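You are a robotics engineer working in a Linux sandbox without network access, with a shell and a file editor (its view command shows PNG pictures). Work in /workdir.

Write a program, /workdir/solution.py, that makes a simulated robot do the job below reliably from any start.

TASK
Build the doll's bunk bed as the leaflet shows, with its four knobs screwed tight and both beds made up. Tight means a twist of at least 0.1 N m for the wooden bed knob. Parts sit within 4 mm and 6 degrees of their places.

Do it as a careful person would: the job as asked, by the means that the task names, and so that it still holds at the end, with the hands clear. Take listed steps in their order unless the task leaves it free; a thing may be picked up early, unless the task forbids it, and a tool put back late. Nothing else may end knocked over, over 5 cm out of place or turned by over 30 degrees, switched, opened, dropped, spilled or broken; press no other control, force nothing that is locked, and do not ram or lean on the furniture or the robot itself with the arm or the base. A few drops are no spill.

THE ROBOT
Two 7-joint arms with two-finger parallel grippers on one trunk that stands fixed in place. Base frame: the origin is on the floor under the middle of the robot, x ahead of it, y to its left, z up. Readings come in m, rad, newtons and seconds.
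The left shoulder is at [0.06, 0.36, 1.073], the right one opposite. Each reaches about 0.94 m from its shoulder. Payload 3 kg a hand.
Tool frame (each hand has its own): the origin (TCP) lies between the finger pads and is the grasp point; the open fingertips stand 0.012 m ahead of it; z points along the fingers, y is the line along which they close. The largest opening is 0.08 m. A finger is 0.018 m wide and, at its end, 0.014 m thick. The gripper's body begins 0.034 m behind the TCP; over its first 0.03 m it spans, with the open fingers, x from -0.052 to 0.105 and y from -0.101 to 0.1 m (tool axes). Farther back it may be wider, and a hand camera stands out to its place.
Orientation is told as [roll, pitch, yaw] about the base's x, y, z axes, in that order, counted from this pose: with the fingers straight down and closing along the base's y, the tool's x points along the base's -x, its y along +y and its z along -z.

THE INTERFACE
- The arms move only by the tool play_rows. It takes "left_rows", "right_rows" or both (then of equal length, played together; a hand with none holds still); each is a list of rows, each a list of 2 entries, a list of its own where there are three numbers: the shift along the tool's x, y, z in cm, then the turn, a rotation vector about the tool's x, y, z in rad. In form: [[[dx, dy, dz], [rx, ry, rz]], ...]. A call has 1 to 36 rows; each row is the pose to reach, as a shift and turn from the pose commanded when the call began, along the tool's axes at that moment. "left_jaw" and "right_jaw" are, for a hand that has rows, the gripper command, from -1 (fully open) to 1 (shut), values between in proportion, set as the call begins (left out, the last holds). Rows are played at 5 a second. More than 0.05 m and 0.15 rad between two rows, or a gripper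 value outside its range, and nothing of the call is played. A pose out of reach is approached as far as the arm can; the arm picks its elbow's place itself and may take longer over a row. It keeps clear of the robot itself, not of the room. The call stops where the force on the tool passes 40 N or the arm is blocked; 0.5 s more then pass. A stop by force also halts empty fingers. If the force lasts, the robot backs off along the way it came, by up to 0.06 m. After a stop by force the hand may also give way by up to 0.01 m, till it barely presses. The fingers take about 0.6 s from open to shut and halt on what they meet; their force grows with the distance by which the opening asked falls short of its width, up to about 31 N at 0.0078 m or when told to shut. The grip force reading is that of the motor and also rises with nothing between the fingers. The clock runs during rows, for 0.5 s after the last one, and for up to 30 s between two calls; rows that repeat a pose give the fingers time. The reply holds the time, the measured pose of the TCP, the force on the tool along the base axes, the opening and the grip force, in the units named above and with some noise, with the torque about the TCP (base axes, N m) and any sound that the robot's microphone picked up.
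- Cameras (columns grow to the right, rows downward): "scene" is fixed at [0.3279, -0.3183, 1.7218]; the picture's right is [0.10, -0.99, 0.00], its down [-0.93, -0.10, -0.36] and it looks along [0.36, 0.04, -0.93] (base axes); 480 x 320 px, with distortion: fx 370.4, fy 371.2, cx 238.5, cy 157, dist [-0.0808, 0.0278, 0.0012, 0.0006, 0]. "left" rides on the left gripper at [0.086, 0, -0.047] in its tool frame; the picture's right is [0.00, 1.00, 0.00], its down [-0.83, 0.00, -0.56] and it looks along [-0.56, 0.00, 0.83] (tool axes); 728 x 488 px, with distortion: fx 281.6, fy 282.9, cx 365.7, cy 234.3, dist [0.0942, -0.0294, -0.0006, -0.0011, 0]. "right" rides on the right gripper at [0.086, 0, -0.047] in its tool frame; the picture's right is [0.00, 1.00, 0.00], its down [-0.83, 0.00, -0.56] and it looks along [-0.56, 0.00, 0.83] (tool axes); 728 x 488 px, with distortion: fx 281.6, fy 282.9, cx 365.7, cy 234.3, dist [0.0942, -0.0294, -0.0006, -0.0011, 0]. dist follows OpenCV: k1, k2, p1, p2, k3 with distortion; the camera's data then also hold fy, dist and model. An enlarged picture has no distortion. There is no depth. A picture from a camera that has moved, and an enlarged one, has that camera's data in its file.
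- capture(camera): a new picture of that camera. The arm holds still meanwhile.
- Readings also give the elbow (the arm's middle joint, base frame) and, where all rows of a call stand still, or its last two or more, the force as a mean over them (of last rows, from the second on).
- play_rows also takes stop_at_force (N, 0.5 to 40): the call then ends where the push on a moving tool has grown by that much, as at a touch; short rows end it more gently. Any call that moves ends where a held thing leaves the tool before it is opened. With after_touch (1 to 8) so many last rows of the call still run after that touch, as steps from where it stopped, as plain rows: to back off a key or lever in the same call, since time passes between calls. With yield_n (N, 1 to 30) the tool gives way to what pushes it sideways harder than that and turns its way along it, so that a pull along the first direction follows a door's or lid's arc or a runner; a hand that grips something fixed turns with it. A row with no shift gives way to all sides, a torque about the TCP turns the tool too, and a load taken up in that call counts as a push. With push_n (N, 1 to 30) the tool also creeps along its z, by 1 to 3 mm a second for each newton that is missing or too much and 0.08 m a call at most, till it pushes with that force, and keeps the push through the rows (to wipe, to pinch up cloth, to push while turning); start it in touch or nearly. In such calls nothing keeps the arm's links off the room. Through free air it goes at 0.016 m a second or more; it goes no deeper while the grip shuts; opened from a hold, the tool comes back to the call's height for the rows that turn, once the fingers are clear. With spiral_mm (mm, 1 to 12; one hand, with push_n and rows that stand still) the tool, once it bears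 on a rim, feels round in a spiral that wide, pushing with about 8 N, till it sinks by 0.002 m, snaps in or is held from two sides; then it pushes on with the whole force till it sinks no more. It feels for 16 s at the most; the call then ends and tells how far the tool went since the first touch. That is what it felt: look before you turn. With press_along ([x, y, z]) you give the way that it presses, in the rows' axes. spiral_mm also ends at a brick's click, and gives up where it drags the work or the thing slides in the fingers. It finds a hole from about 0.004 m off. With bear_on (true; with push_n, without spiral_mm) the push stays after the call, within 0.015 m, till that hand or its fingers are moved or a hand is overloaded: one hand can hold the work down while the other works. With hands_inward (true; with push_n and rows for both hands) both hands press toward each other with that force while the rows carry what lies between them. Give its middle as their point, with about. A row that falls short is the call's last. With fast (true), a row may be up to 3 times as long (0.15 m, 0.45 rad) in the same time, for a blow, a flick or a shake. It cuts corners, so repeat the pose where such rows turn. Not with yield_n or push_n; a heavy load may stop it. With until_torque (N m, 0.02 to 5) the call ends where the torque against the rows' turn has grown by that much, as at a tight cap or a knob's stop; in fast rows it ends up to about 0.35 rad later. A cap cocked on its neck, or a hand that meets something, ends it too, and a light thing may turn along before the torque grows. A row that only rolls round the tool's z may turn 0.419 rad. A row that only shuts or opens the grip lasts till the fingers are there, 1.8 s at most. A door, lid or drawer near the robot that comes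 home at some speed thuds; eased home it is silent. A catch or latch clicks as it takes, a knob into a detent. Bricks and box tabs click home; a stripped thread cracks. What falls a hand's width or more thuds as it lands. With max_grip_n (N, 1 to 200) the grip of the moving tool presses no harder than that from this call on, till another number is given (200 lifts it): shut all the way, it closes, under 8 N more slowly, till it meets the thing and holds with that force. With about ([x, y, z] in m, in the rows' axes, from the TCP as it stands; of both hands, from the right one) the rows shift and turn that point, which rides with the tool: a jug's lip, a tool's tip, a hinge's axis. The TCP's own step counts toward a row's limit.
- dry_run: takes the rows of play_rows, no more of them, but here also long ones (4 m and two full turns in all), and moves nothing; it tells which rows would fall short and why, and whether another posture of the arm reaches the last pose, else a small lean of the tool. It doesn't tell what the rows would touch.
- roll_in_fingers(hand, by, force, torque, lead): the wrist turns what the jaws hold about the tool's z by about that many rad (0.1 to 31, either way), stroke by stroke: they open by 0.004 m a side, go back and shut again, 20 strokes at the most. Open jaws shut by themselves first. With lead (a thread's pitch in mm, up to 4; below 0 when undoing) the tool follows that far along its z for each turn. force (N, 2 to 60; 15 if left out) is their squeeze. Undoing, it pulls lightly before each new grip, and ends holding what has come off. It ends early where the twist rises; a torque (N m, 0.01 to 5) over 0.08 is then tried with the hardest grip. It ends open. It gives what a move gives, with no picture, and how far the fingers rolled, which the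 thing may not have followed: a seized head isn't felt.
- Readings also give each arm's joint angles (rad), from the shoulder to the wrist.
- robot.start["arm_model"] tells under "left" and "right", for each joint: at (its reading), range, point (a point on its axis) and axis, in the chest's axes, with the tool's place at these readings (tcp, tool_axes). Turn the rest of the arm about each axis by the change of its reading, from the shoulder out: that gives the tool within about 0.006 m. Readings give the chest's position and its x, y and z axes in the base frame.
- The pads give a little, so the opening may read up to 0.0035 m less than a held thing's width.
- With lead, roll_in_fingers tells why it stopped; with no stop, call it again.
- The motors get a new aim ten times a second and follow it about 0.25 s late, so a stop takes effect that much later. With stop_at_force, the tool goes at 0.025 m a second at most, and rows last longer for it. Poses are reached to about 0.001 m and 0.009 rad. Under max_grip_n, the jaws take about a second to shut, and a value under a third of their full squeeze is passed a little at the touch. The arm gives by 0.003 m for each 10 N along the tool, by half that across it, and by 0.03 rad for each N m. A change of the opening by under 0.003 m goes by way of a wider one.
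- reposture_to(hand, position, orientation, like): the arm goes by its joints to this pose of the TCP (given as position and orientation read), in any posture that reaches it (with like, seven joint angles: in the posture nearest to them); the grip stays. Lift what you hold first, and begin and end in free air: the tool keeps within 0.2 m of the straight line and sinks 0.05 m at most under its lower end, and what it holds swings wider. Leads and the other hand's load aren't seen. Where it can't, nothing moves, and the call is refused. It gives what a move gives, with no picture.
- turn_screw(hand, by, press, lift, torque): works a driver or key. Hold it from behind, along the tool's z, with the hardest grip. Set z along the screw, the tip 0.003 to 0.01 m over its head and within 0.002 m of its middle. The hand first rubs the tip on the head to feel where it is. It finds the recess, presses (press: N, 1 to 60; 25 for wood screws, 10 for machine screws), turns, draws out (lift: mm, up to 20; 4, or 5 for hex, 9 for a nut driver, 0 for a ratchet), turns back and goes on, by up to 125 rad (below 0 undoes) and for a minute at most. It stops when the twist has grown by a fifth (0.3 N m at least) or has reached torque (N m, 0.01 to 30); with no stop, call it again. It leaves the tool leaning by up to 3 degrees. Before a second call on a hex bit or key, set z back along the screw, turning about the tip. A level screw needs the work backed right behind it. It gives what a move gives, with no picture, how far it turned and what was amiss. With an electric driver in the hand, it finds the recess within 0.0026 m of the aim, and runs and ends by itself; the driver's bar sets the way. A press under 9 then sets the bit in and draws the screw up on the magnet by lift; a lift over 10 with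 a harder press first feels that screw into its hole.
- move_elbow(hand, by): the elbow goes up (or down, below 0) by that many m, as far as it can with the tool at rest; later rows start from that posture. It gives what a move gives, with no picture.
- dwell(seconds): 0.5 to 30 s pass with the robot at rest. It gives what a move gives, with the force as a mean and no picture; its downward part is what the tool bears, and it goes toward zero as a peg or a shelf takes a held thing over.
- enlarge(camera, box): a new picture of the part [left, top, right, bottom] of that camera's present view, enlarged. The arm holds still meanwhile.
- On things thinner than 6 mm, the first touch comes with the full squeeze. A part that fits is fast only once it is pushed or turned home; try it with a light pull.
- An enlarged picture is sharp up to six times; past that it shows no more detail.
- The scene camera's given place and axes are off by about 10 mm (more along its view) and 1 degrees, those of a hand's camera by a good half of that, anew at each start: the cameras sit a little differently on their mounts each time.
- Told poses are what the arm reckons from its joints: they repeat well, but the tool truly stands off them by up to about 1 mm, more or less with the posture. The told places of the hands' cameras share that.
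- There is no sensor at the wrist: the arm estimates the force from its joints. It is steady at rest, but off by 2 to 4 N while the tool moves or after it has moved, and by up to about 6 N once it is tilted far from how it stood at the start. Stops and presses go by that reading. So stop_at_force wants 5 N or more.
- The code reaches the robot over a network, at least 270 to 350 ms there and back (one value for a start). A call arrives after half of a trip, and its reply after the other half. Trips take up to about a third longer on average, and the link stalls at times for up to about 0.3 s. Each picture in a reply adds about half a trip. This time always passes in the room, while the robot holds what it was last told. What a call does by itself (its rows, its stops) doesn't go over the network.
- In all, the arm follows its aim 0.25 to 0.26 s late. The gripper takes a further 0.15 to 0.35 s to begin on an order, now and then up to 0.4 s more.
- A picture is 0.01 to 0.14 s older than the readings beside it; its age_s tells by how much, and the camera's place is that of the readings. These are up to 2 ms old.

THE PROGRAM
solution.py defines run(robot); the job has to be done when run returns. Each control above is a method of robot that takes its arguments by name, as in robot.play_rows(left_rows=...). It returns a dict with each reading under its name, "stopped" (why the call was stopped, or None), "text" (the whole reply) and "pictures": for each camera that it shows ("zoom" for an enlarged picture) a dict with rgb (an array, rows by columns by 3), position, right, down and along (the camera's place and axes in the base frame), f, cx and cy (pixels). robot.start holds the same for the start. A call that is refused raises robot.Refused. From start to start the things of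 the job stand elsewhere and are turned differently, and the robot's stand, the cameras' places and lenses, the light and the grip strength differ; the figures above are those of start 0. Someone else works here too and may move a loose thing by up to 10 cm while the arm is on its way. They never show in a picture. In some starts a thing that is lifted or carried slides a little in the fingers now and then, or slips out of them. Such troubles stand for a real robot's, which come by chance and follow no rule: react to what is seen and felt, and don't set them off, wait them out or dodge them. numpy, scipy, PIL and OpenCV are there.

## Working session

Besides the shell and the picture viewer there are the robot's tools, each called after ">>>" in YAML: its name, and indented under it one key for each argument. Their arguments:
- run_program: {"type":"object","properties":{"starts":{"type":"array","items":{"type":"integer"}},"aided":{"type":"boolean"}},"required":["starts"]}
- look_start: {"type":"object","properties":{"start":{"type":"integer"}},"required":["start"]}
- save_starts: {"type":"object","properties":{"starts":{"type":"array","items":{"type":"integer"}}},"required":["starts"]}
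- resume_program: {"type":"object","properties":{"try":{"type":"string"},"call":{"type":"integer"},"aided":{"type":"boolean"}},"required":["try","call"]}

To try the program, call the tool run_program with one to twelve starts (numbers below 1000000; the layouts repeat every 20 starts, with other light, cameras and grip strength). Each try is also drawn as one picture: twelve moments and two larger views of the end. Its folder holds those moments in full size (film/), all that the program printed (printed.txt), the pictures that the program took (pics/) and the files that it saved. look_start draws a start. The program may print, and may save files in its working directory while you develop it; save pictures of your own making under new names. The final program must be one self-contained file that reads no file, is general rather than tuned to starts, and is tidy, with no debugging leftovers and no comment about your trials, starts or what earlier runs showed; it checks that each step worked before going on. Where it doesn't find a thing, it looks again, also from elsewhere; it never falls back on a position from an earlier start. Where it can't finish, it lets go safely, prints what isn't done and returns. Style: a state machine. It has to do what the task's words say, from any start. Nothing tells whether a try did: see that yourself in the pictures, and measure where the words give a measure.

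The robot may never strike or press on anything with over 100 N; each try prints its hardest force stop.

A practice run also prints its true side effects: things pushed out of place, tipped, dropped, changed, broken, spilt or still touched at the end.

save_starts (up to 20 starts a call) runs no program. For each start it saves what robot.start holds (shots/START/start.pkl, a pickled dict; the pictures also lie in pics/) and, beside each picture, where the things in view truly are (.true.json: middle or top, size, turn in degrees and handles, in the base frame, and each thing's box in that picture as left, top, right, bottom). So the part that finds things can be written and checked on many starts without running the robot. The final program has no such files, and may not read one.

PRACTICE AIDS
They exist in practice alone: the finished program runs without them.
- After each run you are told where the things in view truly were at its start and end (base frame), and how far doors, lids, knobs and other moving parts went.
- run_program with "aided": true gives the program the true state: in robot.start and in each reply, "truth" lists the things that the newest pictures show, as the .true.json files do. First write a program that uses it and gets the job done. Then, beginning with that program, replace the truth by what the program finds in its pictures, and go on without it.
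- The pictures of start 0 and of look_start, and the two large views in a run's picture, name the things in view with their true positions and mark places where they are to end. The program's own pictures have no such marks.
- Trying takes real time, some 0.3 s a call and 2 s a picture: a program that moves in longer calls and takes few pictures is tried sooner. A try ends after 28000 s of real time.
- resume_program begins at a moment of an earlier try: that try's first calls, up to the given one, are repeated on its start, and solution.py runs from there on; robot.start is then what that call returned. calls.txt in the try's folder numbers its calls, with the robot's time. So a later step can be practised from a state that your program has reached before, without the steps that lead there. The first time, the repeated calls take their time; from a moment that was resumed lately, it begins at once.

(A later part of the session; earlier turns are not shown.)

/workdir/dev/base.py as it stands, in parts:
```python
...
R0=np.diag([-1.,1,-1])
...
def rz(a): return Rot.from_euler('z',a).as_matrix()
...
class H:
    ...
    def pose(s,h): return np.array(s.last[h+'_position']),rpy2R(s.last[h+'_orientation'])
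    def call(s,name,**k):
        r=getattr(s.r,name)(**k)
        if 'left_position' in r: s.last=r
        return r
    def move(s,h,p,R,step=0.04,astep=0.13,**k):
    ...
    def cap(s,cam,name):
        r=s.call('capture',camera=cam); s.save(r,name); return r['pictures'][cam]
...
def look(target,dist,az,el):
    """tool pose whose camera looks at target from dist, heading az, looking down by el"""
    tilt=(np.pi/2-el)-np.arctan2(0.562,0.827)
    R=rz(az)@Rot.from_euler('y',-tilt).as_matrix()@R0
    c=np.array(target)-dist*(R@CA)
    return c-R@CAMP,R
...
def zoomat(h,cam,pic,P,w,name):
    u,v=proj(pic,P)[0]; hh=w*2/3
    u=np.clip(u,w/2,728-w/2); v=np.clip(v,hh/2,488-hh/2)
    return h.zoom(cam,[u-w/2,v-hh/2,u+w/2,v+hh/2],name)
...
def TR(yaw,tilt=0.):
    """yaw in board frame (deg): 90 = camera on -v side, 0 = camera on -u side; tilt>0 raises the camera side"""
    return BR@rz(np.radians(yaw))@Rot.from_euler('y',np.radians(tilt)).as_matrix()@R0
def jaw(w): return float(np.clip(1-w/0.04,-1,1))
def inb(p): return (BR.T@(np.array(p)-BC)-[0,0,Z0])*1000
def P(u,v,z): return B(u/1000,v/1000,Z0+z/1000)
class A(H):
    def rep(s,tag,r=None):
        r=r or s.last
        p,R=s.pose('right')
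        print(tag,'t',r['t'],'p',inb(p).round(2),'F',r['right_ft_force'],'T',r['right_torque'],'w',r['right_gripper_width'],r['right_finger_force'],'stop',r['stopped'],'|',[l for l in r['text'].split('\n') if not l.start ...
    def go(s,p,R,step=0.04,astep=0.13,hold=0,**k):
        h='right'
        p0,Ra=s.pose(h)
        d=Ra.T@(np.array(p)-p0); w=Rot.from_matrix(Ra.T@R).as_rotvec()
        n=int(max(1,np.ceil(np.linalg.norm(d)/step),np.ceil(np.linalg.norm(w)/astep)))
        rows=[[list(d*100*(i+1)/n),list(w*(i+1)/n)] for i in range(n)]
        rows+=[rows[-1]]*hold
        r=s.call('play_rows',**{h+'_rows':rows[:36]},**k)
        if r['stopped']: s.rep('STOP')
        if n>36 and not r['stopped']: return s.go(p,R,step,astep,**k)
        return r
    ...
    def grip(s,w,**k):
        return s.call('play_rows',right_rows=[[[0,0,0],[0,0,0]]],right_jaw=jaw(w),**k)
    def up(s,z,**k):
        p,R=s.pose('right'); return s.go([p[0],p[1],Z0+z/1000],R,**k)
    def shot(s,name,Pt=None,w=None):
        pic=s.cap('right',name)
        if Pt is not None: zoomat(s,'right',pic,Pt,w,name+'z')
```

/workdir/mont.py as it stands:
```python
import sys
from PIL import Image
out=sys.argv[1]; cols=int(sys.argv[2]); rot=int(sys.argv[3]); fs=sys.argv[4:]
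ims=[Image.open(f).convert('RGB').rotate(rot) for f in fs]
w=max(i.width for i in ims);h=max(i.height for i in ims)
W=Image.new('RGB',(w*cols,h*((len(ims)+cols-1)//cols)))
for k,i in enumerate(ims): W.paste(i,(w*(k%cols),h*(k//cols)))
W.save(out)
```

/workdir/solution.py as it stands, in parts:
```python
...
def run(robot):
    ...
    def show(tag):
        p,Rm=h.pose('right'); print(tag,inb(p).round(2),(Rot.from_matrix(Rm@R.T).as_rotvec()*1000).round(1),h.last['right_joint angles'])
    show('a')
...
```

View /workdir/pics/m1.png

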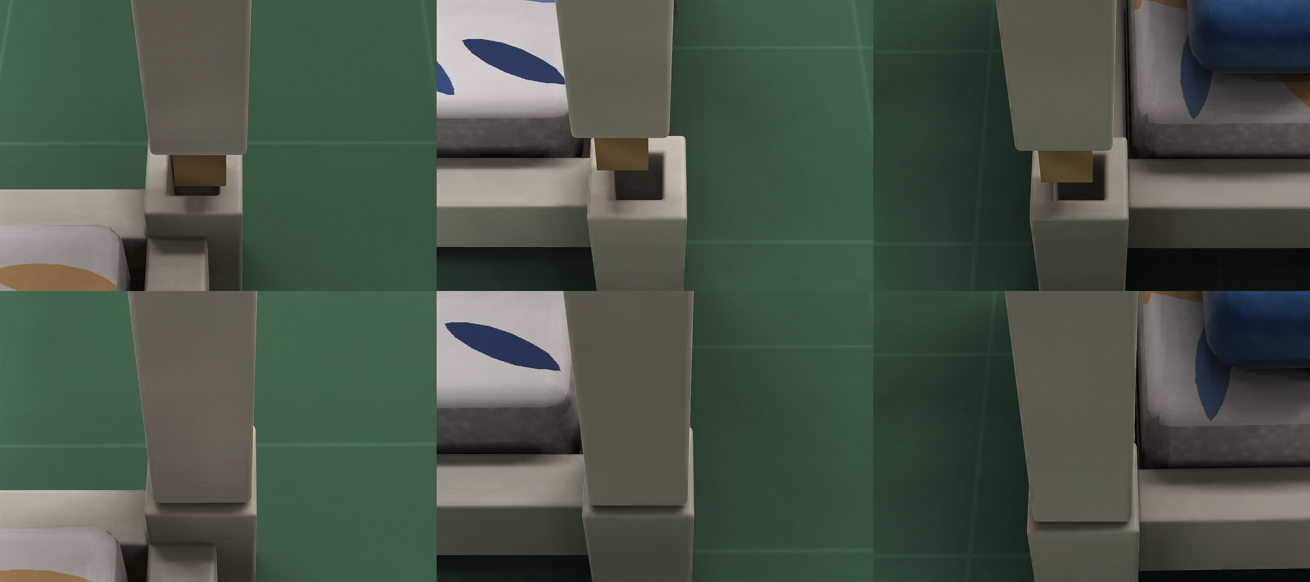

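```bash
cd /workdir; tail -1 runs/006_start0/calls.txt; sed -i "s/'|',\[l for l in r\['text'\].split('\\\\n') if not l.startswith(('left_','right_','chest','t:','right joints'))\])/'|',[l for l in r['text'].split('\\\\n') if not l.startswith(('left_','right_','chest','t:','right joints','stopped in'))])/; s/'stop',r\['stopped'\]/'stop',(r['stopped'] or '')[:90]/; s/if r\['stopped'\]: s.rep('STOP')/pass/" dev/base.py; cat > dev/e5.py <<'E'
def Q(u,v,z):
    a=np.radians(0.6); return P(1.9+u*np.cos(a)-v*np.sin(a),27.75+u*np.sin(a)+v*np.cos(a),z)
def run(robot):
    h=A(robot)
    R=TR(180,12)
    h.go(P(100,0,220),TR(135),right_jaw=jaw(0.03)); h.go(P(240,60,140),R); h.go(P(240,60,45),R); h.shot('f0')
    h.go(P(240,60,19),R); h.rep('at'); h.grip(0); h.rep('grip'); h.up(60,step=0.01); h.shot('f1'); h.up(200); h.rep('lift')
    R=TR(180.6,12)
    h.go(Q(-20,-35,200),R); h.go(Q(-20,-35,139+19+4),R); h.shot('f2'); h.rep('over')
    h.go(Q(-20,-35,115+19-3),R,step=0.004,stop_at_force=8); h.rep('down'); h.shot('f3')
    h.grip(0.03); h.up(220); R=TR(90); h.go(Q(0,0,260),R,right_jaw=jaw(0.04)); h.shot('f4',Q(0,0,131),330)
    h.go(P(-160,45,220),R); h.go(P(-160,45,50),R); h.go(P(-160,45,15),R); h.grip(0,max_grip_n=20); h.rep('knob'); h.shot('k0',P(-160,45,10),200); h.up(190); h.shot('k1',P(-160,45,185),200)
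    h.go(Q(-89,38,190),R); h.go(Q(-89,38,139+15+5),R); h.shot('k2',Q(-89,38,139),200)
    h.go(Q(-89,38,131+15-1),R,step=0.004,stop_at_force=6); h.rep('on'); h.shot('k3',Q(-89,38,139),200)
E
cat dev/base.py dev/e5.py > solution.py
```

```text
144 211.7 s play_rows
```

>>> resume_program:
  try: "006_start0"
  call: 144

```text
start 0: the program ran to its end; ended at 258 s after 35 calls; force stops 2, the hardest at 40 N; side effects: none; picture: runs/007_start0/film.png
truly, at the start (base frame, m): upper bunk frame middle [0.898, -0.339, 0.737], turned -45.0 degrees; bed post middle [0.488, 0.099, 0.788], turned -45.0 degrees; bed post middle [0.53, 0.057, 0.788], turned -45.0 degrees; bed post middle [0.573, 0.014, 0.788], turned -45.0 degrees; bed post middle [0.615, -0.028, 0.788], turned -45.0 degrees; doll mattress middle [0.795, -0.392, 0.74], turned -45.0 degrees; blue doll pillow middle [0.885, -0.482, 0.737], turned -45.0 degrees; doll mattress middle [0.728, -0.46, 0.74], turned -45.0 degrees; purple doll pillow middle [0.818, -0.549, 0.737], turned -45.0 degrees; guard rail middle [0.467, -0.156, 0.749], turned -45.0 degrees; bunk ladder middle [0.368, -0.064, 0.798], turned -45.0 degrees; wooden bed knob middle [0.438, 0.049, 0.739], turned -45.0 degrees; wooden bed knob middle [0.481, 0.007, 0.739], turned -45.0 degrees; wooden bed knob middle [0.523, -0.035, 0.739], turned -45.0 degrees; wooden bed knob middle [0.566, -0.078, 0.739], turned -45.0 degrees; green project board middle [0.647, -0.223, 0.738], turned -45.0 degrees
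truly, at the end (base frame, m): upper bunk frame middle [0.669, -0.205, 0.852], turned -44.0 degrees; bed post middle [0.578, -0.169, 0.811], turned -45.0 degrees; bed post middle [0.705, -0.294, 0.811], turned -44.0 degrees; bed post middle [0.759, -0.239, 0.811], turned -45.0 degrees; bed post middle [0.631, -0.115, 0.811], turned -44.0 degrees; doll mattress middle [0.668, -0.204, 0.761], turned -44.0 degrees; blue doll pillow middle [0.628, -0.165, 0.78], turned -44.0 degrees; doll mattress middle [0.728, -0.46, 0.74], turned -45.0 degrees; purple doll pillow middle [0.818, -0.549, 0.737], turned -45.0 degrees; bunk ladder middle [0.368, -0.064, 0.798], turned -45.0 degrees; wooden bed knob middle [0.438, 0.049, 0.739], turned -45.0 degrees; wooden bed knob middle [0.481, 0.007, 0.739], turned -45.0 degrees; wooden bed knob middle [0.523, -0.035, 0.739], turned -45.0 degrees; wooden bed knob middle [0.566, -0.078, 0.739], turned -45.0 degrees; lower bunk frame middle [0.668, -0.204, 0.749], turned -44.0 degrees; green project board middle [0.647, -0.223, 0.738], turned -45.0 degrees
at t 219.5 p [240.77  60.46  21.  ] F [-0.9, 2.4, 1.3] T [-0.22, -0.02, 0.1] w 0.0302 0.1 stop  | []
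grip t 221.0 p [239.99  59.82  19.8 ] F [-1.1, 1.9, 0.9] T [-0.23, -0.07, 0.0] w 0.0095 31.5 stop  | []
lift t 225.1 p [239.36  59.47 199.  ] F [0.0, 0.2, -0.7] T [0.01, 0.13, 0.16] w 0.0095 30.7 stop  | []
over t 228.6 p [-18.17  -7.57 162.2 ] F [0.2, 0.0, -0.8] T [0.0, 0.11, 0.12] w 0.0095 30.5 stop  | []
down t 231.8 p [-17.54  -6.65 134.6 ] F [-1.0, -0.4, 1.0] T [-0.03, -0.06, 0.07] w 0.0095 30.7 stop stopped in row 8 (right hand): the force on the tool changed by as much as was asked; the  | []
knob t 247.6 p [-158.04   49.99   94.2 ] F [-1.8, 0.7, 2.7] T [-0.16, -0.33, -0.13] w 0.0 14.0 stop  | ['stops so far: 2, the hardest at 40 N']
on t 256.7 p [-87.82  64.91 151.3 ] F [-1.2, 2.2, 1.1] T [-0.18, 0.03, 0.01] w 0.0 13.6 stop stopped in row 4 (right hand): the force on the tool changed by as much as was asked; the  | ['stops so far: 2, the hardest at 40 N']
```

```bash
cd /workdir; R=runs/007_start0; python3 mont.py pics/m1.png 2 180 $R/f1.png $R/f2.png $R/f4z.png $R/k0.png; grep -n "" $R/calls.txt | tail -36 | tr '\n' ';'
```

```text
144:144 211.7 s play_rows;145:145 213.9 s play_rows;146:146 216.3 s play_rows;147:147 217.9 s play_rows;148:148 218.3 s capture;149:149 219.5 s play_rows;150:150 221.0 s play_rows;151:151 222.9 s play_rows;152:152 223.2 s capture;153:153 225.1 s play_rows;154:154 227.3 s play_rows;155:155 228.6 s play_rows;156:156 228.9 s capture;157:157 231.8 s play_rows;158:158 232.2 s capture;159:159 233.8 s play_rows;160:160 235.3 s play_rows;161:161 238.8 s play_rows;162:162 239.2 s capture;163:163 239.7 s enlarge;164:164 241.7 s play_rows;165:165 243.6 s play_rows;166:166 244.9 s play_rows;167:167 247.6 s play_rows;168:168 247.9 s capture;169:169 248.5 s enlarge;170:170 250.1 s play_rows;171:171 250.5 s capture;172:172 251.0 s enlarge;173:173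 252.5 s play_rows;174:174 253.8 s play_rows;175:175 254.1 s capture;176:176 254.7 s enlarge;177:177 256.7 s play_rows;178:178 257.1 s capture;179:179 257.6 s enlarge;
```

View /workdir/pics/m1.png

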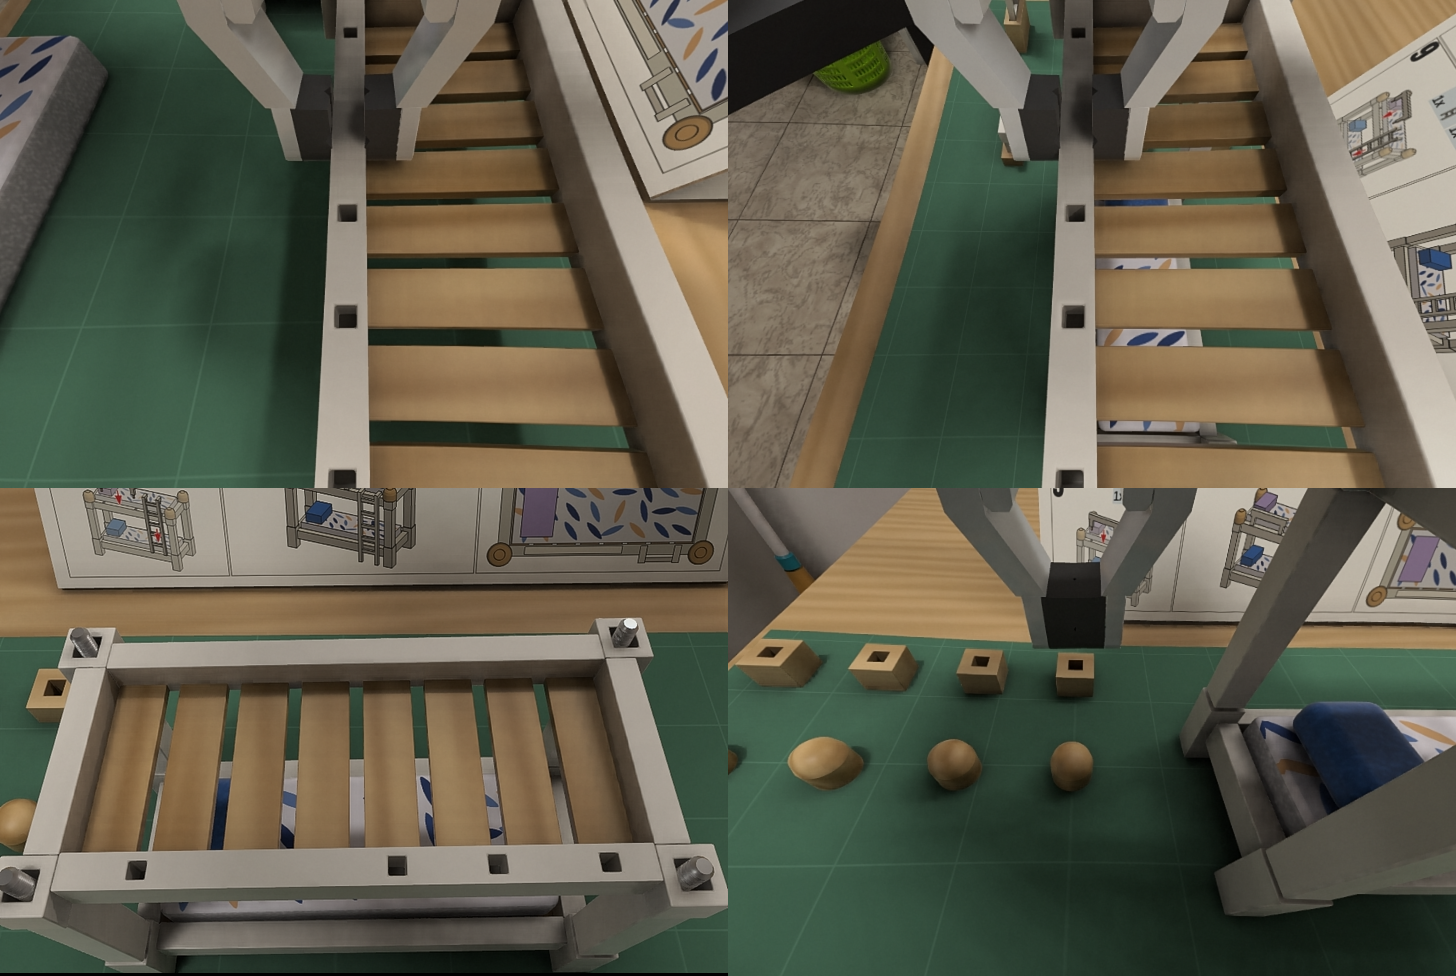

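```bash
cd /workdir; cat > dev/e6.py <<'E'
def Q(u,v,z):
    a=np.radians(0.6); return P(1.9+u*np.cos(a)-v*np.sin(a),27.75+u*np.sin(a)+v*np.cos(a),z)
def run(robot):
    h=A(robot)
    T=np.array([0.5,-0.15,1.05])
    p,R=look(T+[0,0,0.1],0.45,np.radians(-90),np.radians(12))
    h.go(T,R0,right_jaw=-1)
    h.move('left',p,R)
    h.shot('dummy')
    pic=h.cap('left','h0'); zoomat(h,'left',pic,T+[0,0,0.11],330,'h0z')
    h.go(T,rz(np.pi/2)@R0)
    pic=h.cap('left','h1'); zoomat(h,'left',pic,T+[0,0,0.11],330,'h1z')
    R=TR(0)
    h.go(P(-220,45,220),R,right_jaw=jaw(0.04)); h.go(P(-220,45,50),R); h.go(P(-220,45,15),R); h.grip(0,max_grip_n=20); h.rep('knob'); h.shot('k0',P(-220,45,10),200); h.up(190); h.shot('k1',P(-220,45,185),200)
    R=TR(90)
    h.go(Q(-89,38,190),R); h.go(Q(-89,38,139+15+5),R); h.shot('k2',Q(-89,38,139),200)
    h.go(Q(-89,38,131+15-1),R,step=0.004,stop_at_force=6); h.rep('on'); h.shot('k3',Q(-89,38,139),200)
    for i in range(3):
        r=h.call('roll_in_fingers',hand='right',by=31,force=15,torque=0.14,lead=1.0); h.rep('roll')
        h.shot(f'k4{i}',Q(-89,38,139),200)
E
cat dev/base.py dev/e6.py > solution.py
```

```text
(no output)
```

>>> resume_program:
  try: "007_start0"
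  call: 164

```text
start 0: the program ran to its end; ended at 462 s after 33 calls; force stops 0; side effects: none; picture: runs/008_start0/film.png
truly, at the start (base frame, m): upper bunk frame middle [0.898, -0.339, 0.737], turned -45.0 degrees; bed post middle [0.488, 0.099, 0.788], turned -45.0 degrees; bed post middle [0.53, 0.057, 0.788], turned -45.0 degrees; bed post middle [0.573, 0.014, 0.788], turned -45.0 degrees; bed post middle [0.615, -0.028, 0.788], turned -45.0 degrees; doll mattress middle [0.795, -0.392, 0.74], turned -45.0 degrees; blue doll pillow middle [0.885, -0.482, 0.737], turned -45.0 degrees; doll mattress middle [0.728, -0.46, 0.74], turned -45.0 degrees; purple doll pillow middle [0.818, -0.549, 0.737], turned -45.0 degrees; guard rail middle [0.467, -0.156, 0.749], turned -45.0 degrees; bunk ladder middle [0.368, -0.064, 0.798], turned -45.0 degrees; wooden bed knob middle [0.438, 0.049, 0.739], turned -45.0 degrees; wooden bed knob middle [0.481, 0.007, 0.739], turned -45.0 degrees; wooden bed knob middle [0.523, -0.035, 0.739], turned -45.0 degrees; wooden bed knob middle [0.566, -0.078, 0.739], turned -45.0 degrees; green project board middle [0.647, -0.223, 0.738], turned -45.0 degrees
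truly, at the end (base frame, m): upper bunk frame middle [0.551, -0.174, 0.852], turned -121.0 degrees; bed post middle [0.563, -0.078, 0.811], turned -121.0 degrees; bed post middle [0.537, -0.27, 0.811], turned -121.0 degrees; bed post middle [0.628, -0.117, 0.811], turned -126.0 degrees; doll mattress middle [0.55, -0.175, 0.761], turned -120.0 degrees; blue doll pillow middle [0.578, -0.128, 0.78], turned -121.0 degrees; doll mattress middle [0.728, -0.46, 0.74], turned -45.0 degrees; purple doll pillow middle [0.818, -0.549, 0.737], turned -45.0 degrees; guard rail middle [0.466, -0.155, 0.75], turned -45.0 degrees; bunk ladder middle [0.368, -0.064, 0.798], turned -45.0 degrees; wooden bed knob middle [0.438, 0.049, 0.739], turned -45.0 degrees; wooden bed knob middle [0.481, 0.007, 0.739], turned -45.0 degrees; wooden bed knob middle [0.628, -0.117, 0.87], turned -157.0 degrees; lower bunk frame middle [0.55, -0.174, 0.749], turned -121.0 degrees; green project board middle [0.647, -0.223, 0.738], turned -45.0 degrees; doll bunk leaflet middle [0.87, -0.028, 0.853], turned -45.0 degrees
move left err [-0.0004 -0.0003  0.0005] [-0.0005  0.0029 -0.003 ] q [1.236, -0.688, -0.852, 2.145, 0.206, 1.152, -1.203]
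knob t 264.0 p [-220.55   45.33   16.  ] F [-0.3, 0.6, -0.2] T [-0.13, 0.01, 0.24] w 0.0214 17.9 stop  | []
on t 275.3 p [-87.26  65.48 153.2 ] F [-0.9, 0.0, 0.9] T [0.02, -0.04, 0.16] w 0.0214 17.9 stop stopped in row 4 (right hand): the force on the tool changed by as much as was asked; the  | []
roll t 339.9 p [-87.89  63.85 149.9 ] F [-0.6, 2.0, -0.3] T [-0.17, 0.05, -0.01] w 0.0344 0.1 stop  | ['fingers rolled: 18.326', 'strokes: 7']
roll t 402.6 p [-88.74  63.29 146.6 ] F [-0.7, 0.7, 0.1] T [0.03, -0.07, -0.1] w 0.0338 0.1 stop  | ['fingers rolled: 15.708', 'strokes: 6']
roll t 460.6 p [-88.25  62.79 146.6 ] F [-0.1, 0.5, 0.2] T [-0.01, -0.01, 0.0] w 0.0332 0.1 stop the twist at the wrist rose to the torque asked for | ['fingers rolled: 7.802', 'strokes: 6', 'stopped: the twist at the wrist rose to the torque asked for']
```

```bash
cd /workdir; R=runs/008_start0; python3 mont.py pics/m1.png 2 180 $R/h0z.png $R/h1z.png $R/k2z.png $R/k40z.png; tail -22 $R/calls.txt | tr '\n' ';'
```

```text
176 264.0 s play_rows;177 264.3 s capture;178 264.9 s enlarge;179 266.9 s play_rows;180 267.3 s capture;181 267.8 s enlarge;182 271.5 s play_rows;183 272.5 s play_rows;184 272.9 s capture;185 273.4 s enlarge;186 275.3 s play_rows;187 275.6 s capture;188 276.2 s enlarge;189 339.9 s roll_in_fingers;190 340.3 s capture;191 340.8 s enlarge;192 402.6 s roll_in_fingers;193 403.0 s capture;194 403.5 s enlarge;195 460.6 s roll_in_fingers;196 460.9 s capture;197 461.5 s enlarge;
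```

View /workdir/pics/m1.png

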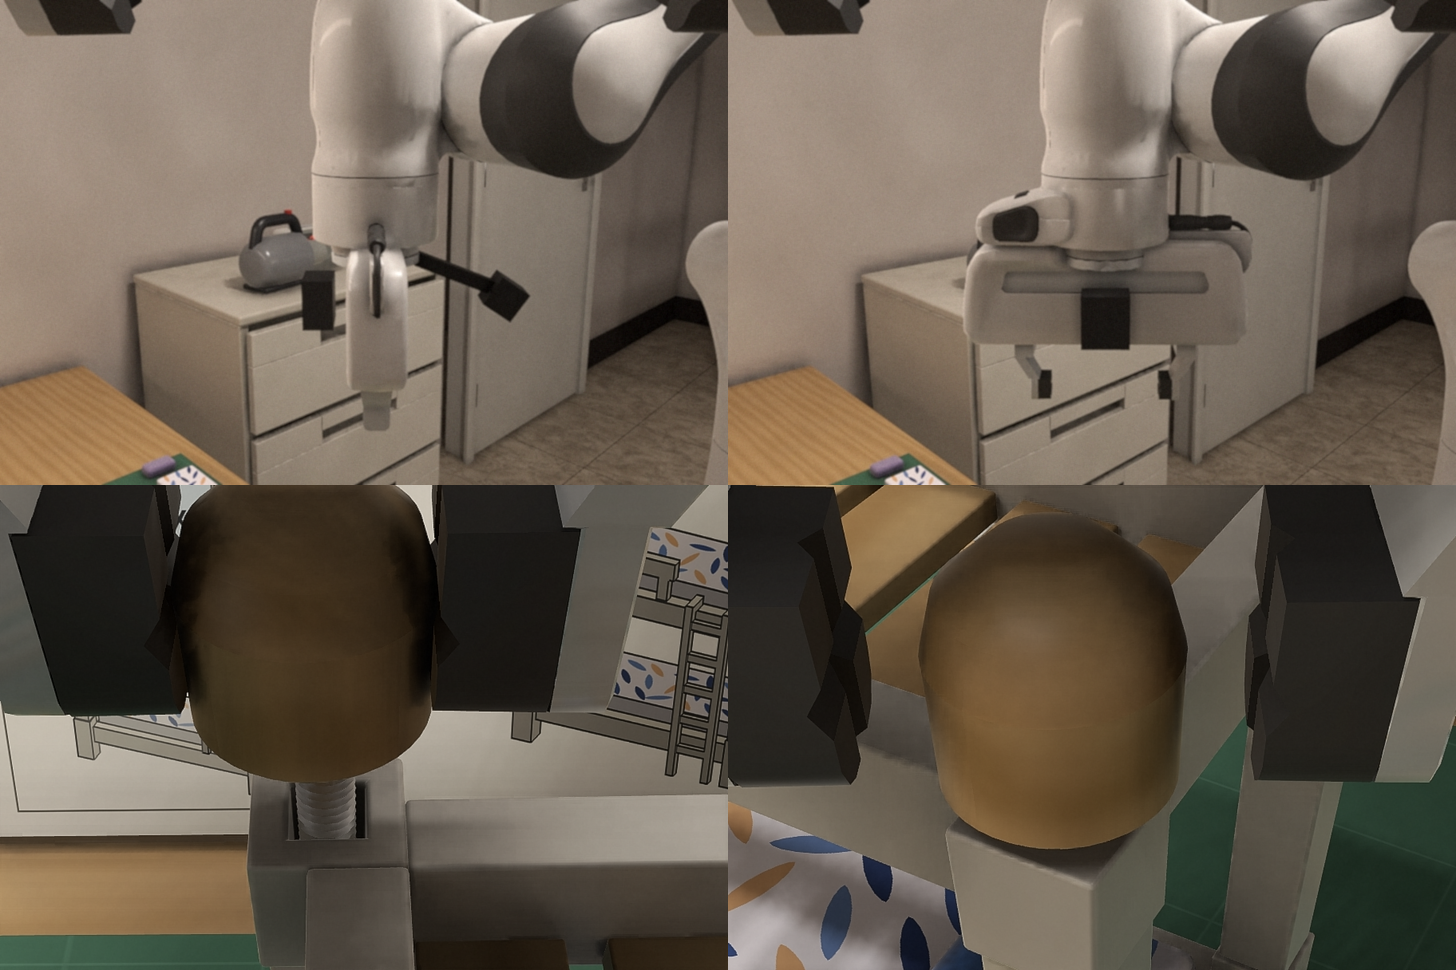

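```bash
cd /workdir; cat > dev/e7.py <<'E'
def Q(u,v,z):
    a=np.radians(0.6); return P(1.9+u*np.cos(a)-v*np.sin(a),27.75+u*np.sin(a)+v*np.cos(a),z)
def run(robot):
    h=A(robot)
    R=TR(90)
    h.go(Q(89,-38,190),R); h.go(Q(89,-38,139+15+5),R); 
    h.go(Q(89,-38,131+15-1),R,step=0.004,stop_at_force=6); h.rep('on')
    RL=TR(0,-20)
    h.move('left',Q(-186,0,300),RL,left_jaw=1); h.move('left',Q(-91,0,160),RL)
    r=h.move('left',Q(-91,0,135),RL,step=0.004,stop_at_force=6); print(inb(r['left_position']))
    r=h.call('play_rows',left_rows=[[[0,0,0],[0,0,0]]]*6,push_n=10,bear_on=True,press_along=list(RL.T@[0,0,-1])); print(r['text'])
    h.cap('left','l0')
    for i in range(4):
        r=h.call('roll_in_fingers',hand='right',by=31,force=15,torque=0.05,lead=1.0); h.rep('roll'); print(r['right_orientation'],r['right_joint angles'],r['left_ft_force'])
        if r['stopped']: break
    h.shot('k4',Q(89,-38,139),200)
    print(r['text'])
E
cat dev/base.py dev/e7.py > solution.py
```

```text
(no output)
```

>>> resume_program:
  try: "008_start0"
  call: 179

```text
start 0: the program ran to its end; ended at 532 s after 14 calls; force stops 0; side effects: db upper is still touched; picture: runs/009_start0/film.png
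truly, at the start (base frame, m): upper bunk frame middle [0.898, -0.339, 0.737], turned -45.0 degrees; bed post middle [0.488, 0.099, 0.788], turned -45.0 degrees; bed post middle [0.53, 0.057, 0.788], turned -45.0 degrees; bed post middle [0.573, 0.014, 0.788], turned -45.0 degrees; bed post middle [0.615, -0.028, 0.788], turned -45.0 degrees; doll mattress middle [0.795, -0.392, 0.74], turned -45.0 degrees; blue doll pillow middle [0.885, -0.482, 0.737], turned -45.0 degrees; doll mattress middle [0.728, -0.46, 0.74], turned -45.0 degrees; purple doll pillow middle [0.818, -0.549, 0.737], turned -45.0 degrees; guard rail middle [0.467, -0.156, 0.749], turned -45.0 degrees; bunk ladder middle [0.368, -0.064, 0.798], turned -45.0 degrees; wooden bed knob middle [0.438, 0.049, 0.739], turned -45.0 degrees; wooden bed knob middle [0.481, 0.007, 0.739], turned -45.0 degrees; wooden bed knob middle [0.523, -0.035, 0.739], turned -45.0 degrees; wooden bed knob middle [0.566, -0.078, 0.739], turned -45.0 degrees; green project board middle [0.647, -0.223, 0.738], turned -45.0 degrees
truly, at the end (base frame, m): upper bunk frame middle [0.668, -0.206, 0.852], turned -45.0 degrees; bed post middle [0.578, -0.169, 0.811], turned -45.0 degrees; bed post middle [0.703, -0.296, 0.811], turned -51.0 degrees; bed post middle [0.632, -0.116, 0.811], turned -44.0 degrees; doll mattress middle [0.667, -0.205, 0.761], turned -45.0 degrees; blue doll pillow middle [0.628, -0.166, 0.78], turned -45.0 degrees; doll mattress middle [0.728, -0.46, 0.74], turned -45.0 degrees; purple doll pillow middle [0.818, -0.55, 0.737], turned -45.0 degrees; guard rail middle [0.467, -0.156, 0.749], turned -45.0 degrees; bunk ladder middle [0.368, -0.064, 0.798], turned -45.0 degrees; wooden bed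 knob middle [0.703, -0.296, 0.87], turned 35.0 degrees; wooden bed knob middle [0.566, -0.078, 0.739], turned -45.0 degrees; lower bunk frame middle [0.667, -0.206, 0.749], turned -45.0 degrees; green project board middle [0.647, -0.223, 0.738], turned -45.0 degrees; doll bunk leaflet middle [0.87, -0.028, 0.853], turned -45.0 degrees
on: [0.7047, -0.293, 0.8819]
right_orientation: [-0.003, -0.002, 0.787]
right_ft_force: [-0.5, 2.0, -0.5]
right_mean force: [-0.45, 1.92, -0.44]
right_torque: [-0.09, -0.02, 0.01]
right_gripper_width: 0.0214
right_finger_force: 17.7
right_joint angles: [-0.12, 0.546, 0.244, 1.829, -0.182, 0.784, -0.569]
right_elbow: [0.2929, -0.368, 1.3009]
left joints allow a turn about the tool's z of: [4.189, -2.793]
chest position: [-0.0002, 0.0001, 1.0731]
chest axes: [[1.0, 0.0, 0.0003], [0.0, 1.0, -0.0001], [-0.0003, 0.0001, 1.0]]
roll t 351.3 p [ 89.38 -11.46 151.8 ] F [-0.2, 1.1, 0.2] T [-0.07, -0.01, 0.02] w 0.0342 0.0 stop  | ['fingers rolled: 13.282', 'strokes: 9']
[0.011, -0.002, 0.115] [0.033, 0.527, 0.072, 1.841, -0.037, 0.771, 0.007] [-1.4, 2.4, 9.8]
roll t 418.0 p [ 89.1  -11.46 150.4 ] F [-0.2, 1.0, -0.3] T [-0.14, 0.13, 0.02] w 0.0334 0.0 stop  | ['fingers rolled: 9.582', 'strokes: 9']
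[0.01, 0.01, -0.051] [0.077, 0.532, 0.026, 1.834, -0.002, 0.784, 0.15] [0.1, 3.1, 10.6]
roll t 482.9 p [ 90.16 -10.82 151.2 ] F [-0.8, 0.5, -0.4] T [0.06, 0.02, 0.02] w 0.0328 0.1 stop  | ['fingers rolled: 8.36', 'strokes: 10']
[0.023, -0.003, 1.008] [-0.091, 0.548, 0.209, 1.82, -0.127, 0.805, -0.831] [0.4, 2.1, 10.8]
roll t 531.2 p [ 90.79 -11.46 150.2 ] F [-0.3, 0.2, 0.4] T [-0.02, -0.02, 0.07] w 0.0328 0.0 stop the twist at the wrist rose to the torque asked for | ['fingers rolled: 7.103', 'strokes: 7', 'stopped: the twist at the wrist rose to the torque asked for']
[0.026, 0.016, 0.124] [0.045, 0.539, 0.056, 1.822, -0.005, 0.798, -0.028] [-1.4, 2.2, 9.4]
t: 531.2
left_position: [0.6035, -0.1416, 0.8725]
left_orientation: [0.003, -0.359, -0.789]
left_ft_force: [-1.4, 2.2, 9.4]
left_mean force: [-1.39, 2.48, 9.25]
left_still pressing with: 10
left_torque: [-0.59, 0.1, 0.06]
left_gripper_width: 0.0
left_finger_force: 24.6
left_joint angles: [1.065, 0.733, -0.346, 1.688, 0.51, 0.433, -0.374]
left_elbow: [0.2151, 0.1381, 1.2562]
right_position: [0.7031, -0.2948, 0.8792]
right_orientation: [0.026, 0.016, 0.124]
right_ft_force: [-0.3, 0.2, 0.4]
right_mean force: [-0.12, 0.21, 0.4]
right_torque: [-0.02, -0.02, 0.07]
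right_gripper_width: 0.0328
right_finger_force: 0.0
right_joint angles: [0.045, 0.539, 0.056, 1.822, -0.005, 0.798, -0.028]
right_elbow: [0.2921, -0.3449, 1.3021]
chest position: [-0.0002, 0.0, 1.0731]
chest axes: [[1.0, 0.0, 0.0002], [0.0, 1.0, 0.0], [-0.0002, 0.0, 1.0]]
fingers rolled: 7.103
strokes: 7
stopped: the twist at the wrist rose to the torque asked for
```

```bash
cd /workdir; cat runs/009_start0/printed.txt | cut -c1-250; tail -12 runs/009_start0/calls.txt
```

```text
on t 273.4 p [ 90.86  -8.84 152.9 ] F [-0.7, 1.0, 0.1] T [-0.15, -0.09, 0.13] w 0.0214 17.8 stop stopped in row 4 (right hand): the force on the tool changed by as much as was asked; the  | []
move left err [ 0.001 -0.     0.   ] [0.0001 0.0028 0.0007] q [1.302, 0.22, -0.579, 2.053, 0.244, 0.567, -0.213]
move left err [-0.0008  0.001   0.0002] [-0.0006  0.0021 -0.0023] q [1.075, 0.7, -0.361, 1.695, 0.49, 0.473, -0.358]
stopped stopped in row 7 (left hand): the force on the tool changed by as much as was asked; the commanded pose now lies on the row's line, as far along as the tool got
move left err [ 0.0005 -0.0008  0.0088] [ 0.0005 -0.0061 -0.0019] q [1.084, 0.738, -0.368, 1.682, 0.525, 0.447, -0.38]
[-88.1762  26.5165 143.8   ]
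t: 282.5
left_position: [0.6034, -0.1413, 0.8726]
left_orientation: [0.005, -0.361, -0.789]
left_ft_force: [-0.7, 2.9, 11.4]
left_mean force: [-0.31, 2.27, 9.09]
left_still pressing with: 10
left_torque: [-0.53, 0.09, 0.05]
left_gripper_width: 0.0
left_finger_force: 24.5
left_joint angles: [1.08, 0.737, -0.361, 1.688, 0.529, 0.435, -0.384]
left_elbow: [0.213, 0.1363, 1.255]
right_position: [0.7047, -0.293, 0.8819]
right_orientation: [-0.003, -0.002, 0.787]
right_ft_force: [-0.5, 2.0, -0.5]
right_mean force: [-0.45, 1.92, -0.44]
right_torque: [-0.09, -0.02, 0.01]
right_gripper_width: 0.0214
right_finger_force: 17.7
right_joint angles: [-0.12, 0.546, 0.244, 1.829, -0.182, 0.784, -0.569]
right_elbow: [0.2929, -0.368, 1.3009]
left joints allow a turn about the tool's z of: [4.189, -2.793]
chest position: [-0.0002, 0.0001, 1.0731]
chest axes: [[1.0, 0.0, 0.0003], [0.0, 1.0, -0.0001], [-0.0003, 0.0001, 1.0]]
roll t 351.3 p [ 89.38 -11.46 151.8 ] F [-0.2, 1.1, 0.2] T [-0.07, -0.01, 0.02] w 0.0342 0.0 stop  | ['fingers rolled: 13.282', 'strokes: 9']
[0.011, -0.002, 0.115] [0.033, 0.527, 0.072, 1.841, -0.037, 0.771, 0.007] [-1.4, 2.4, 9.8]
roll t 418.0 p [ 89.1  -11.46 150.4 ] F [-0.2, 1.0, -0.3] T [-0.14, 0.13, 0.02] w 0.0334 0.0 stop  | ['fingers rolled: 9.582', 'strokes: 9']
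[0.01, 0.01, -0.051] [0.077, 0.532, 0.026, 1.834, -0.002, 0.784, 0.15] [0.1, 3.1, 10.6]
roll t 482.9 p [ 90.16 -10.82 151.2 ] F [-0.8, 0.5, -0.4] T [0.06, 0.02, 0.02] w 0.0328 0.1 stop  | ['fingers rolled: 8.36', 'strokes: 10']
[0.023, -0.003, 1.008] [-0.091, 0.548, 0.209, 1.82, -0.127, 0.805, -0.831] [0.4, 2.1, 10.8]
roll t 531.2 p [ 90.79 -11.46 150.2 ] F [-0.3, 0.2, 0.4] T [-0.02, -0.02, 0.07] w 0.0328 0.0 stop the twist at the wrist rose to the torque asked for | ['fingers rolled: 7.103', 'strokes: 7', 'stopped: the twist at the wrist rose to the torque asked 
[0.026, 0.016, 0.124] [0.045, 0.539, 0.056, 1.822, -0.005, 0.798, -0.028] [-1.4, 2.2, 9.4]
t: 531.2
left_position: [0.6035, -0.1416, 0.8725]
left_orientation: [0.003, -0.359, -0.789]
left_ft_force: [-1.4, 2.2, 9.4]
left_mean force: [-1.39, 2.48, 9.25]
left_still pressing with: 10
left_torque: [-0.59, 0.1, 0.06]
left_gripper_width: 0.0
left_finger_force: 24.6
left_joint angles: [1.065, 0.733, -0.346, 1.688, 0.51, 0.433, -0.374]
left_elbow: [0.2151, 0.1381, 1.2562]
right_position: [0.7031, -0.2948, 0.8792]
right_orientation: [0.026, 0.016, 0.124]
right_ft_force: [-0.3, 0.2, 0.4]
right_mean force: [-0.12, 0.21, 0.4]
right_torque: [-0.02, -0.02, 0.07]
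right_gripper_width: 0.0328
right_finger_force: 0.0
right_joint angles: [0.045, 0.539, 0.056, 1.822, -0.005, 0.798, -0.028]
right_elbow: [0.2921, -0.3449, 1.3021]
chest position: [-0.0002, 0.0, 1.0731]
chest axes: [[1.0, 0.0, 0.0002], [0.0, 1.0, 0.0], [-0.0002, 0.0, 1.0]]
fingers rolled: 7.103
strokes: 7
stopped: the twist at the wrist rose to the torque asked for
182 273.4 s play_rows
183 276.3 s play_rows
184 278.2 s play_rows
185 280.5 s play_rows
186 282.5 s play_rows
187 282.9 s capture
188 351.3 s roll_in_fingers
189 418.0 s roll_in_fingers
190 482.9 s roll_in_fingers
191 531.2 s roll_in_fingers
192 531.6 s capture
193 532.1 s enlarge
```

```bash
cd /workdir; for r in 003_start0 004_start0 005_start0 006_start0 007_start0 008_start0 009_start0; do echo $r; ls -l --time-style=full-iso runs/$r | awk '{print $7,$9}' | sort | sed -n '2p;3p;$p'; done; ls -l --time-style=full-iso dev
```

```text
003_start0
00:00:00.000000000 calls.txt
00:00:00.000000000 film.png
18:09:20.432679083 film
004_start0
00:00:00.000000000 calls.txt
00:00:00.000000000 film.png
18:13:07.644668879 film
005_start0
00:00:00.000000000 calls.txt
00:00:00.000000000 film.png
18:21:31.292646260 film
006_start0
00:00:00.000000000 calls.txt
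00:00:00.000000000 film.png
18:31:20.408619804 film
007_start0
00:00:00.000000000 calls.txt
00:00:00.000000000 film.png
18:39:58.032596558 film
008_start0
00:00:00.000000000 calls.txt
00:00:00.000000000 film.png
18:50:46.416567440 film
009_start0
00:00:00.000000000 calls.txt
00:00:00.000000000 film.png
19:15:16.868501403 film
total 56
-rw-r--r-- 1 agent agent 4691 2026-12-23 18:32:09.292617609 +0000 base.py
-rw-r--r-- 1 agent agent  176 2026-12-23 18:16:14.394138845 +0000 c0.npy
-rw-r--r-- 1 agent agent  512 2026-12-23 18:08:06.540682401 +0000 e1.py
-rw-r--r-- 1 agent agent 1361 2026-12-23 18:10:05.663671135 +0000 e2.py
-rw-r--r-- 1 agent agent 1353 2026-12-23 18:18:00.148655743 +0000 e3.py
-rw-r--r-- 1 agent agent 1384 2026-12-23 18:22:15.600644271 +0000 e4.py
-rw-r--r-- 1 agent agent 1066 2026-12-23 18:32:09.300617608 +0000 e5.py
-rw-r--r-- 1 agent agent 1064 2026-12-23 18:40:41.820105250 +0000 e6.py
-rw-r--r-- 1 agent agent  908 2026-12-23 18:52:30.244562777 +0000 e7.py
-rw-r--r-- 1 agent agent 1047 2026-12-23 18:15:24.724662723 +0000 g1.py
-rw-r--r-- 1 agent agent  977 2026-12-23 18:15:40.885374010 +0000 g2.py
-rw-r--r-- 1 agent agent 1782 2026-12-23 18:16:13.791409422 +0000 g3.py
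-rw-r--r-- 1 agent agent  723 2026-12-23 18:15:24.712662723 +0000 geo.py
```

View /workdir/runs/009_start0/k4z.png

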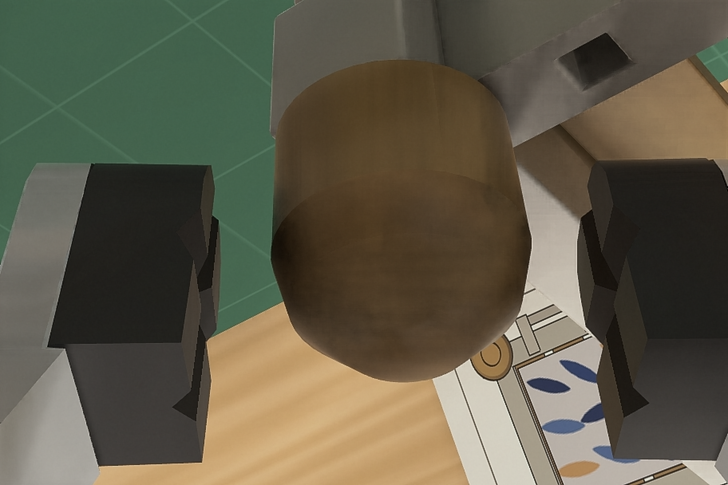

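```bash
cd /workdir; cat > dev/e8.py <<'E'
def Q(u,v,z):
    a=np.radians(0.3); return P(1.9+u*np.cos(a)-v*np.sin(a),27.2+u*np.sin(a)+v*np.cos(a),z)
def run(robot):
    h=A(robot)
    def truth(tag):
        out={}
        for cam in ('left',):
            r=h.call('capture',camera=cam)
            t=r['truth']; t=t['things'] if isinstance(t,dict) else t
            for x in t:
                c=inb(x['centre'])
                if c[0]>70 and c[0]<110 and c[1]<10 and c[2]>50 or 'upper' in x['name']: out[x['name']]=(c.round(0).tolist(),x['yaw'],x['tilt'])
        print('   TRUTH',tag,out)
    def turn(a,dz=0,jw=None,wait=0,step=0.415,**k):
        n=int(np.ceil(abs(a)/step))
        rows=[[[0,0,0],[0,0,0]]]*wait+[[[0,0,dz*100*(i+1)/n],[0,0,a*(i+1)/n]] for i in range(n)]
        if jw is not None: k['right_jaw']=jaw(jw)
        q=h.last['right_joint angles'][6]
        r=h.call('play_rows',right_rows=rows,**k)
        p,R=h.pose('right')
        print('turn',a,'got',round(r['right_joint angles'][6]-q,3),'q7',r['right_joint angles'][6],'t',r['t'],inb(p).round(1),'F',r['right_ft_force'],'Tz',r['right_torque'][2],r['right_gripper_width'],(r['stopped'] or '')[:60], [l for l in r['text'].split('\n') if 'sound' in l or 'heard' in l])
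        return r
    h.go(Q(89,-38,190),TR(90)); R=TR(200); h.go(Q(89,-38,139+15+5),R); 
    h.go(Q(89,-38,131+15-1),R,step=0.004,stop_at_force=6); h.rep('on')
    a=2.6-h.last['right_joint angles'][6]
    for i in range(6):
        try: turn(a,dz=a/6.283*0.001,jw=0,wait=3,max_grip_n=15)
        except robot.Refused as e:
            print('refused',e); turn(a,jw=0,wait=3,max_grip_n=15)
        a=5.2
        turn(-a,jw=0.03,wait=3)
    h.shot('k2',Q(89,-38,139),200)
    RL=TR(0,-20)
    h.move('left',Q(-186,0,300),RL,left_jaw=1); h.move('left',Q(-91,0,155),RL)
    r=h.move('left',Q(-91,0,135),RL,step=0.004,stop_at_force=6)
    r=h.call('play_rows',left_rows=[[[0,0,0],[0,0,0]]]*6,push_n=10,bear_on=True,press_along=list(RL.T@[0,0,-1]))
    truth('before')
    for i in range(4):
        r=turn(a,jw=0,wait=3,until_torque=0.12,step=0.25,max_grip_n=200); truth('stroke')
        if r['stopped']: break
        turn(-a,jw=0.03,wait=3)
    for i in range(4):
        turn(0.05); truth('more')
    h.grip(0.03); h.rep('open'); truth('open'); h.grip(0); h.rep('shut'); truth('shut')
    for i in range(6):
        turn(-0.03); truth('back')
    h.grip(0.03); truth('open')
    h.up(220); h.move('left',Q(-186,0,300),RL); h.move('left',[0.35,0.45,1.1],R0)
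    h.go(P(100,0,250),TR(60));R=TR(0)
    h.go(P(225,-110,200),R,right_jaw=-1); h.go(P(225,-110,23),R); h.grip(0,max_grip_n=10); h.up(200)
    h.go(Q(0,0,200),R); h.go(Q(0,0,160),R); h.shot('m2'); h.go(Q(0,0,119+23+2),R,step=0.004,stop_at_force=6); h.rep('matt'); h.grip(0.068); h.up(230)
    R=TR(90); h.go(P(-325,-95.5,230),R,right_jaw=jaw(0.014)); h.go(P(-325,-95.5,160),R); h.shot('l0',P(-310,-85,120),330)
    h.go(P(-325,-95.5,140),R,step=0.004,stop_at_force=6); h.grip(0,max_grip_n=200); h.rep('ladder'); h.up(180,step=0.01); h.shot('l1'); 
    h.go(Q(-150,-110,185),R); h.go(Q(37,-110,185),R); h.go(Q(37,-50.5,160),R); h.go(Q(37,-50.5,152),R); h.shot('l2',Q(45,-35,135),330)
    h.go(Q(37,-50.5,137),R,step=0.004,stop_at_force=6); h.rep('ladder in')
    if inb(h.pose('right')[0])[2]>143:
        h.call('play_rows',right_rows=[[[0,0,0],[0,0,0]]]*3,push_n=8,spiral_mm=3); h.rep('spiral')
    h.shot('l3',Q(45,-35,135),330); h.grip(0.014); h.up(230)
    R=TR(0); h.go(P(-175,-80,230),R,right_jaw=jaw(0.03)); h.go(P(-175,-80,70),R); h.shot('g0'); h.go(P(-175,-80,39),R,step=0.01); h.grip(0); h.rep('rail'); h.up(70,step=0.01); h.up(200)
    h.go(Q(-25,-35,200),R); h.go(Q(-25,-35,131+37+4),R); h.shot('g1'); h.go(Q(-25,-35,131+27-2),R,step=0.004,stop_at_force=6); h.rep('rail in')
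    if inb(h.pose('right')[0])[2]>162:
        h.call('play_rows',right_rows=[[[0,0,0],[0,0,0]]]*3,push_n=8,spiral_mm=3); h.rep('spiral')
    h.shot('g2'); h.grip(0.016); h.up(230)
    p,R=look(Q(0,0,110),0.25,np.radians(45),np.radians(55)); h.go(p,R,right_jaw=-1); h.shot('end',Q(0,-10,100),360)
E
cat dev/base.py dev/e8.py > solution.py
```

```text
(no output)
```

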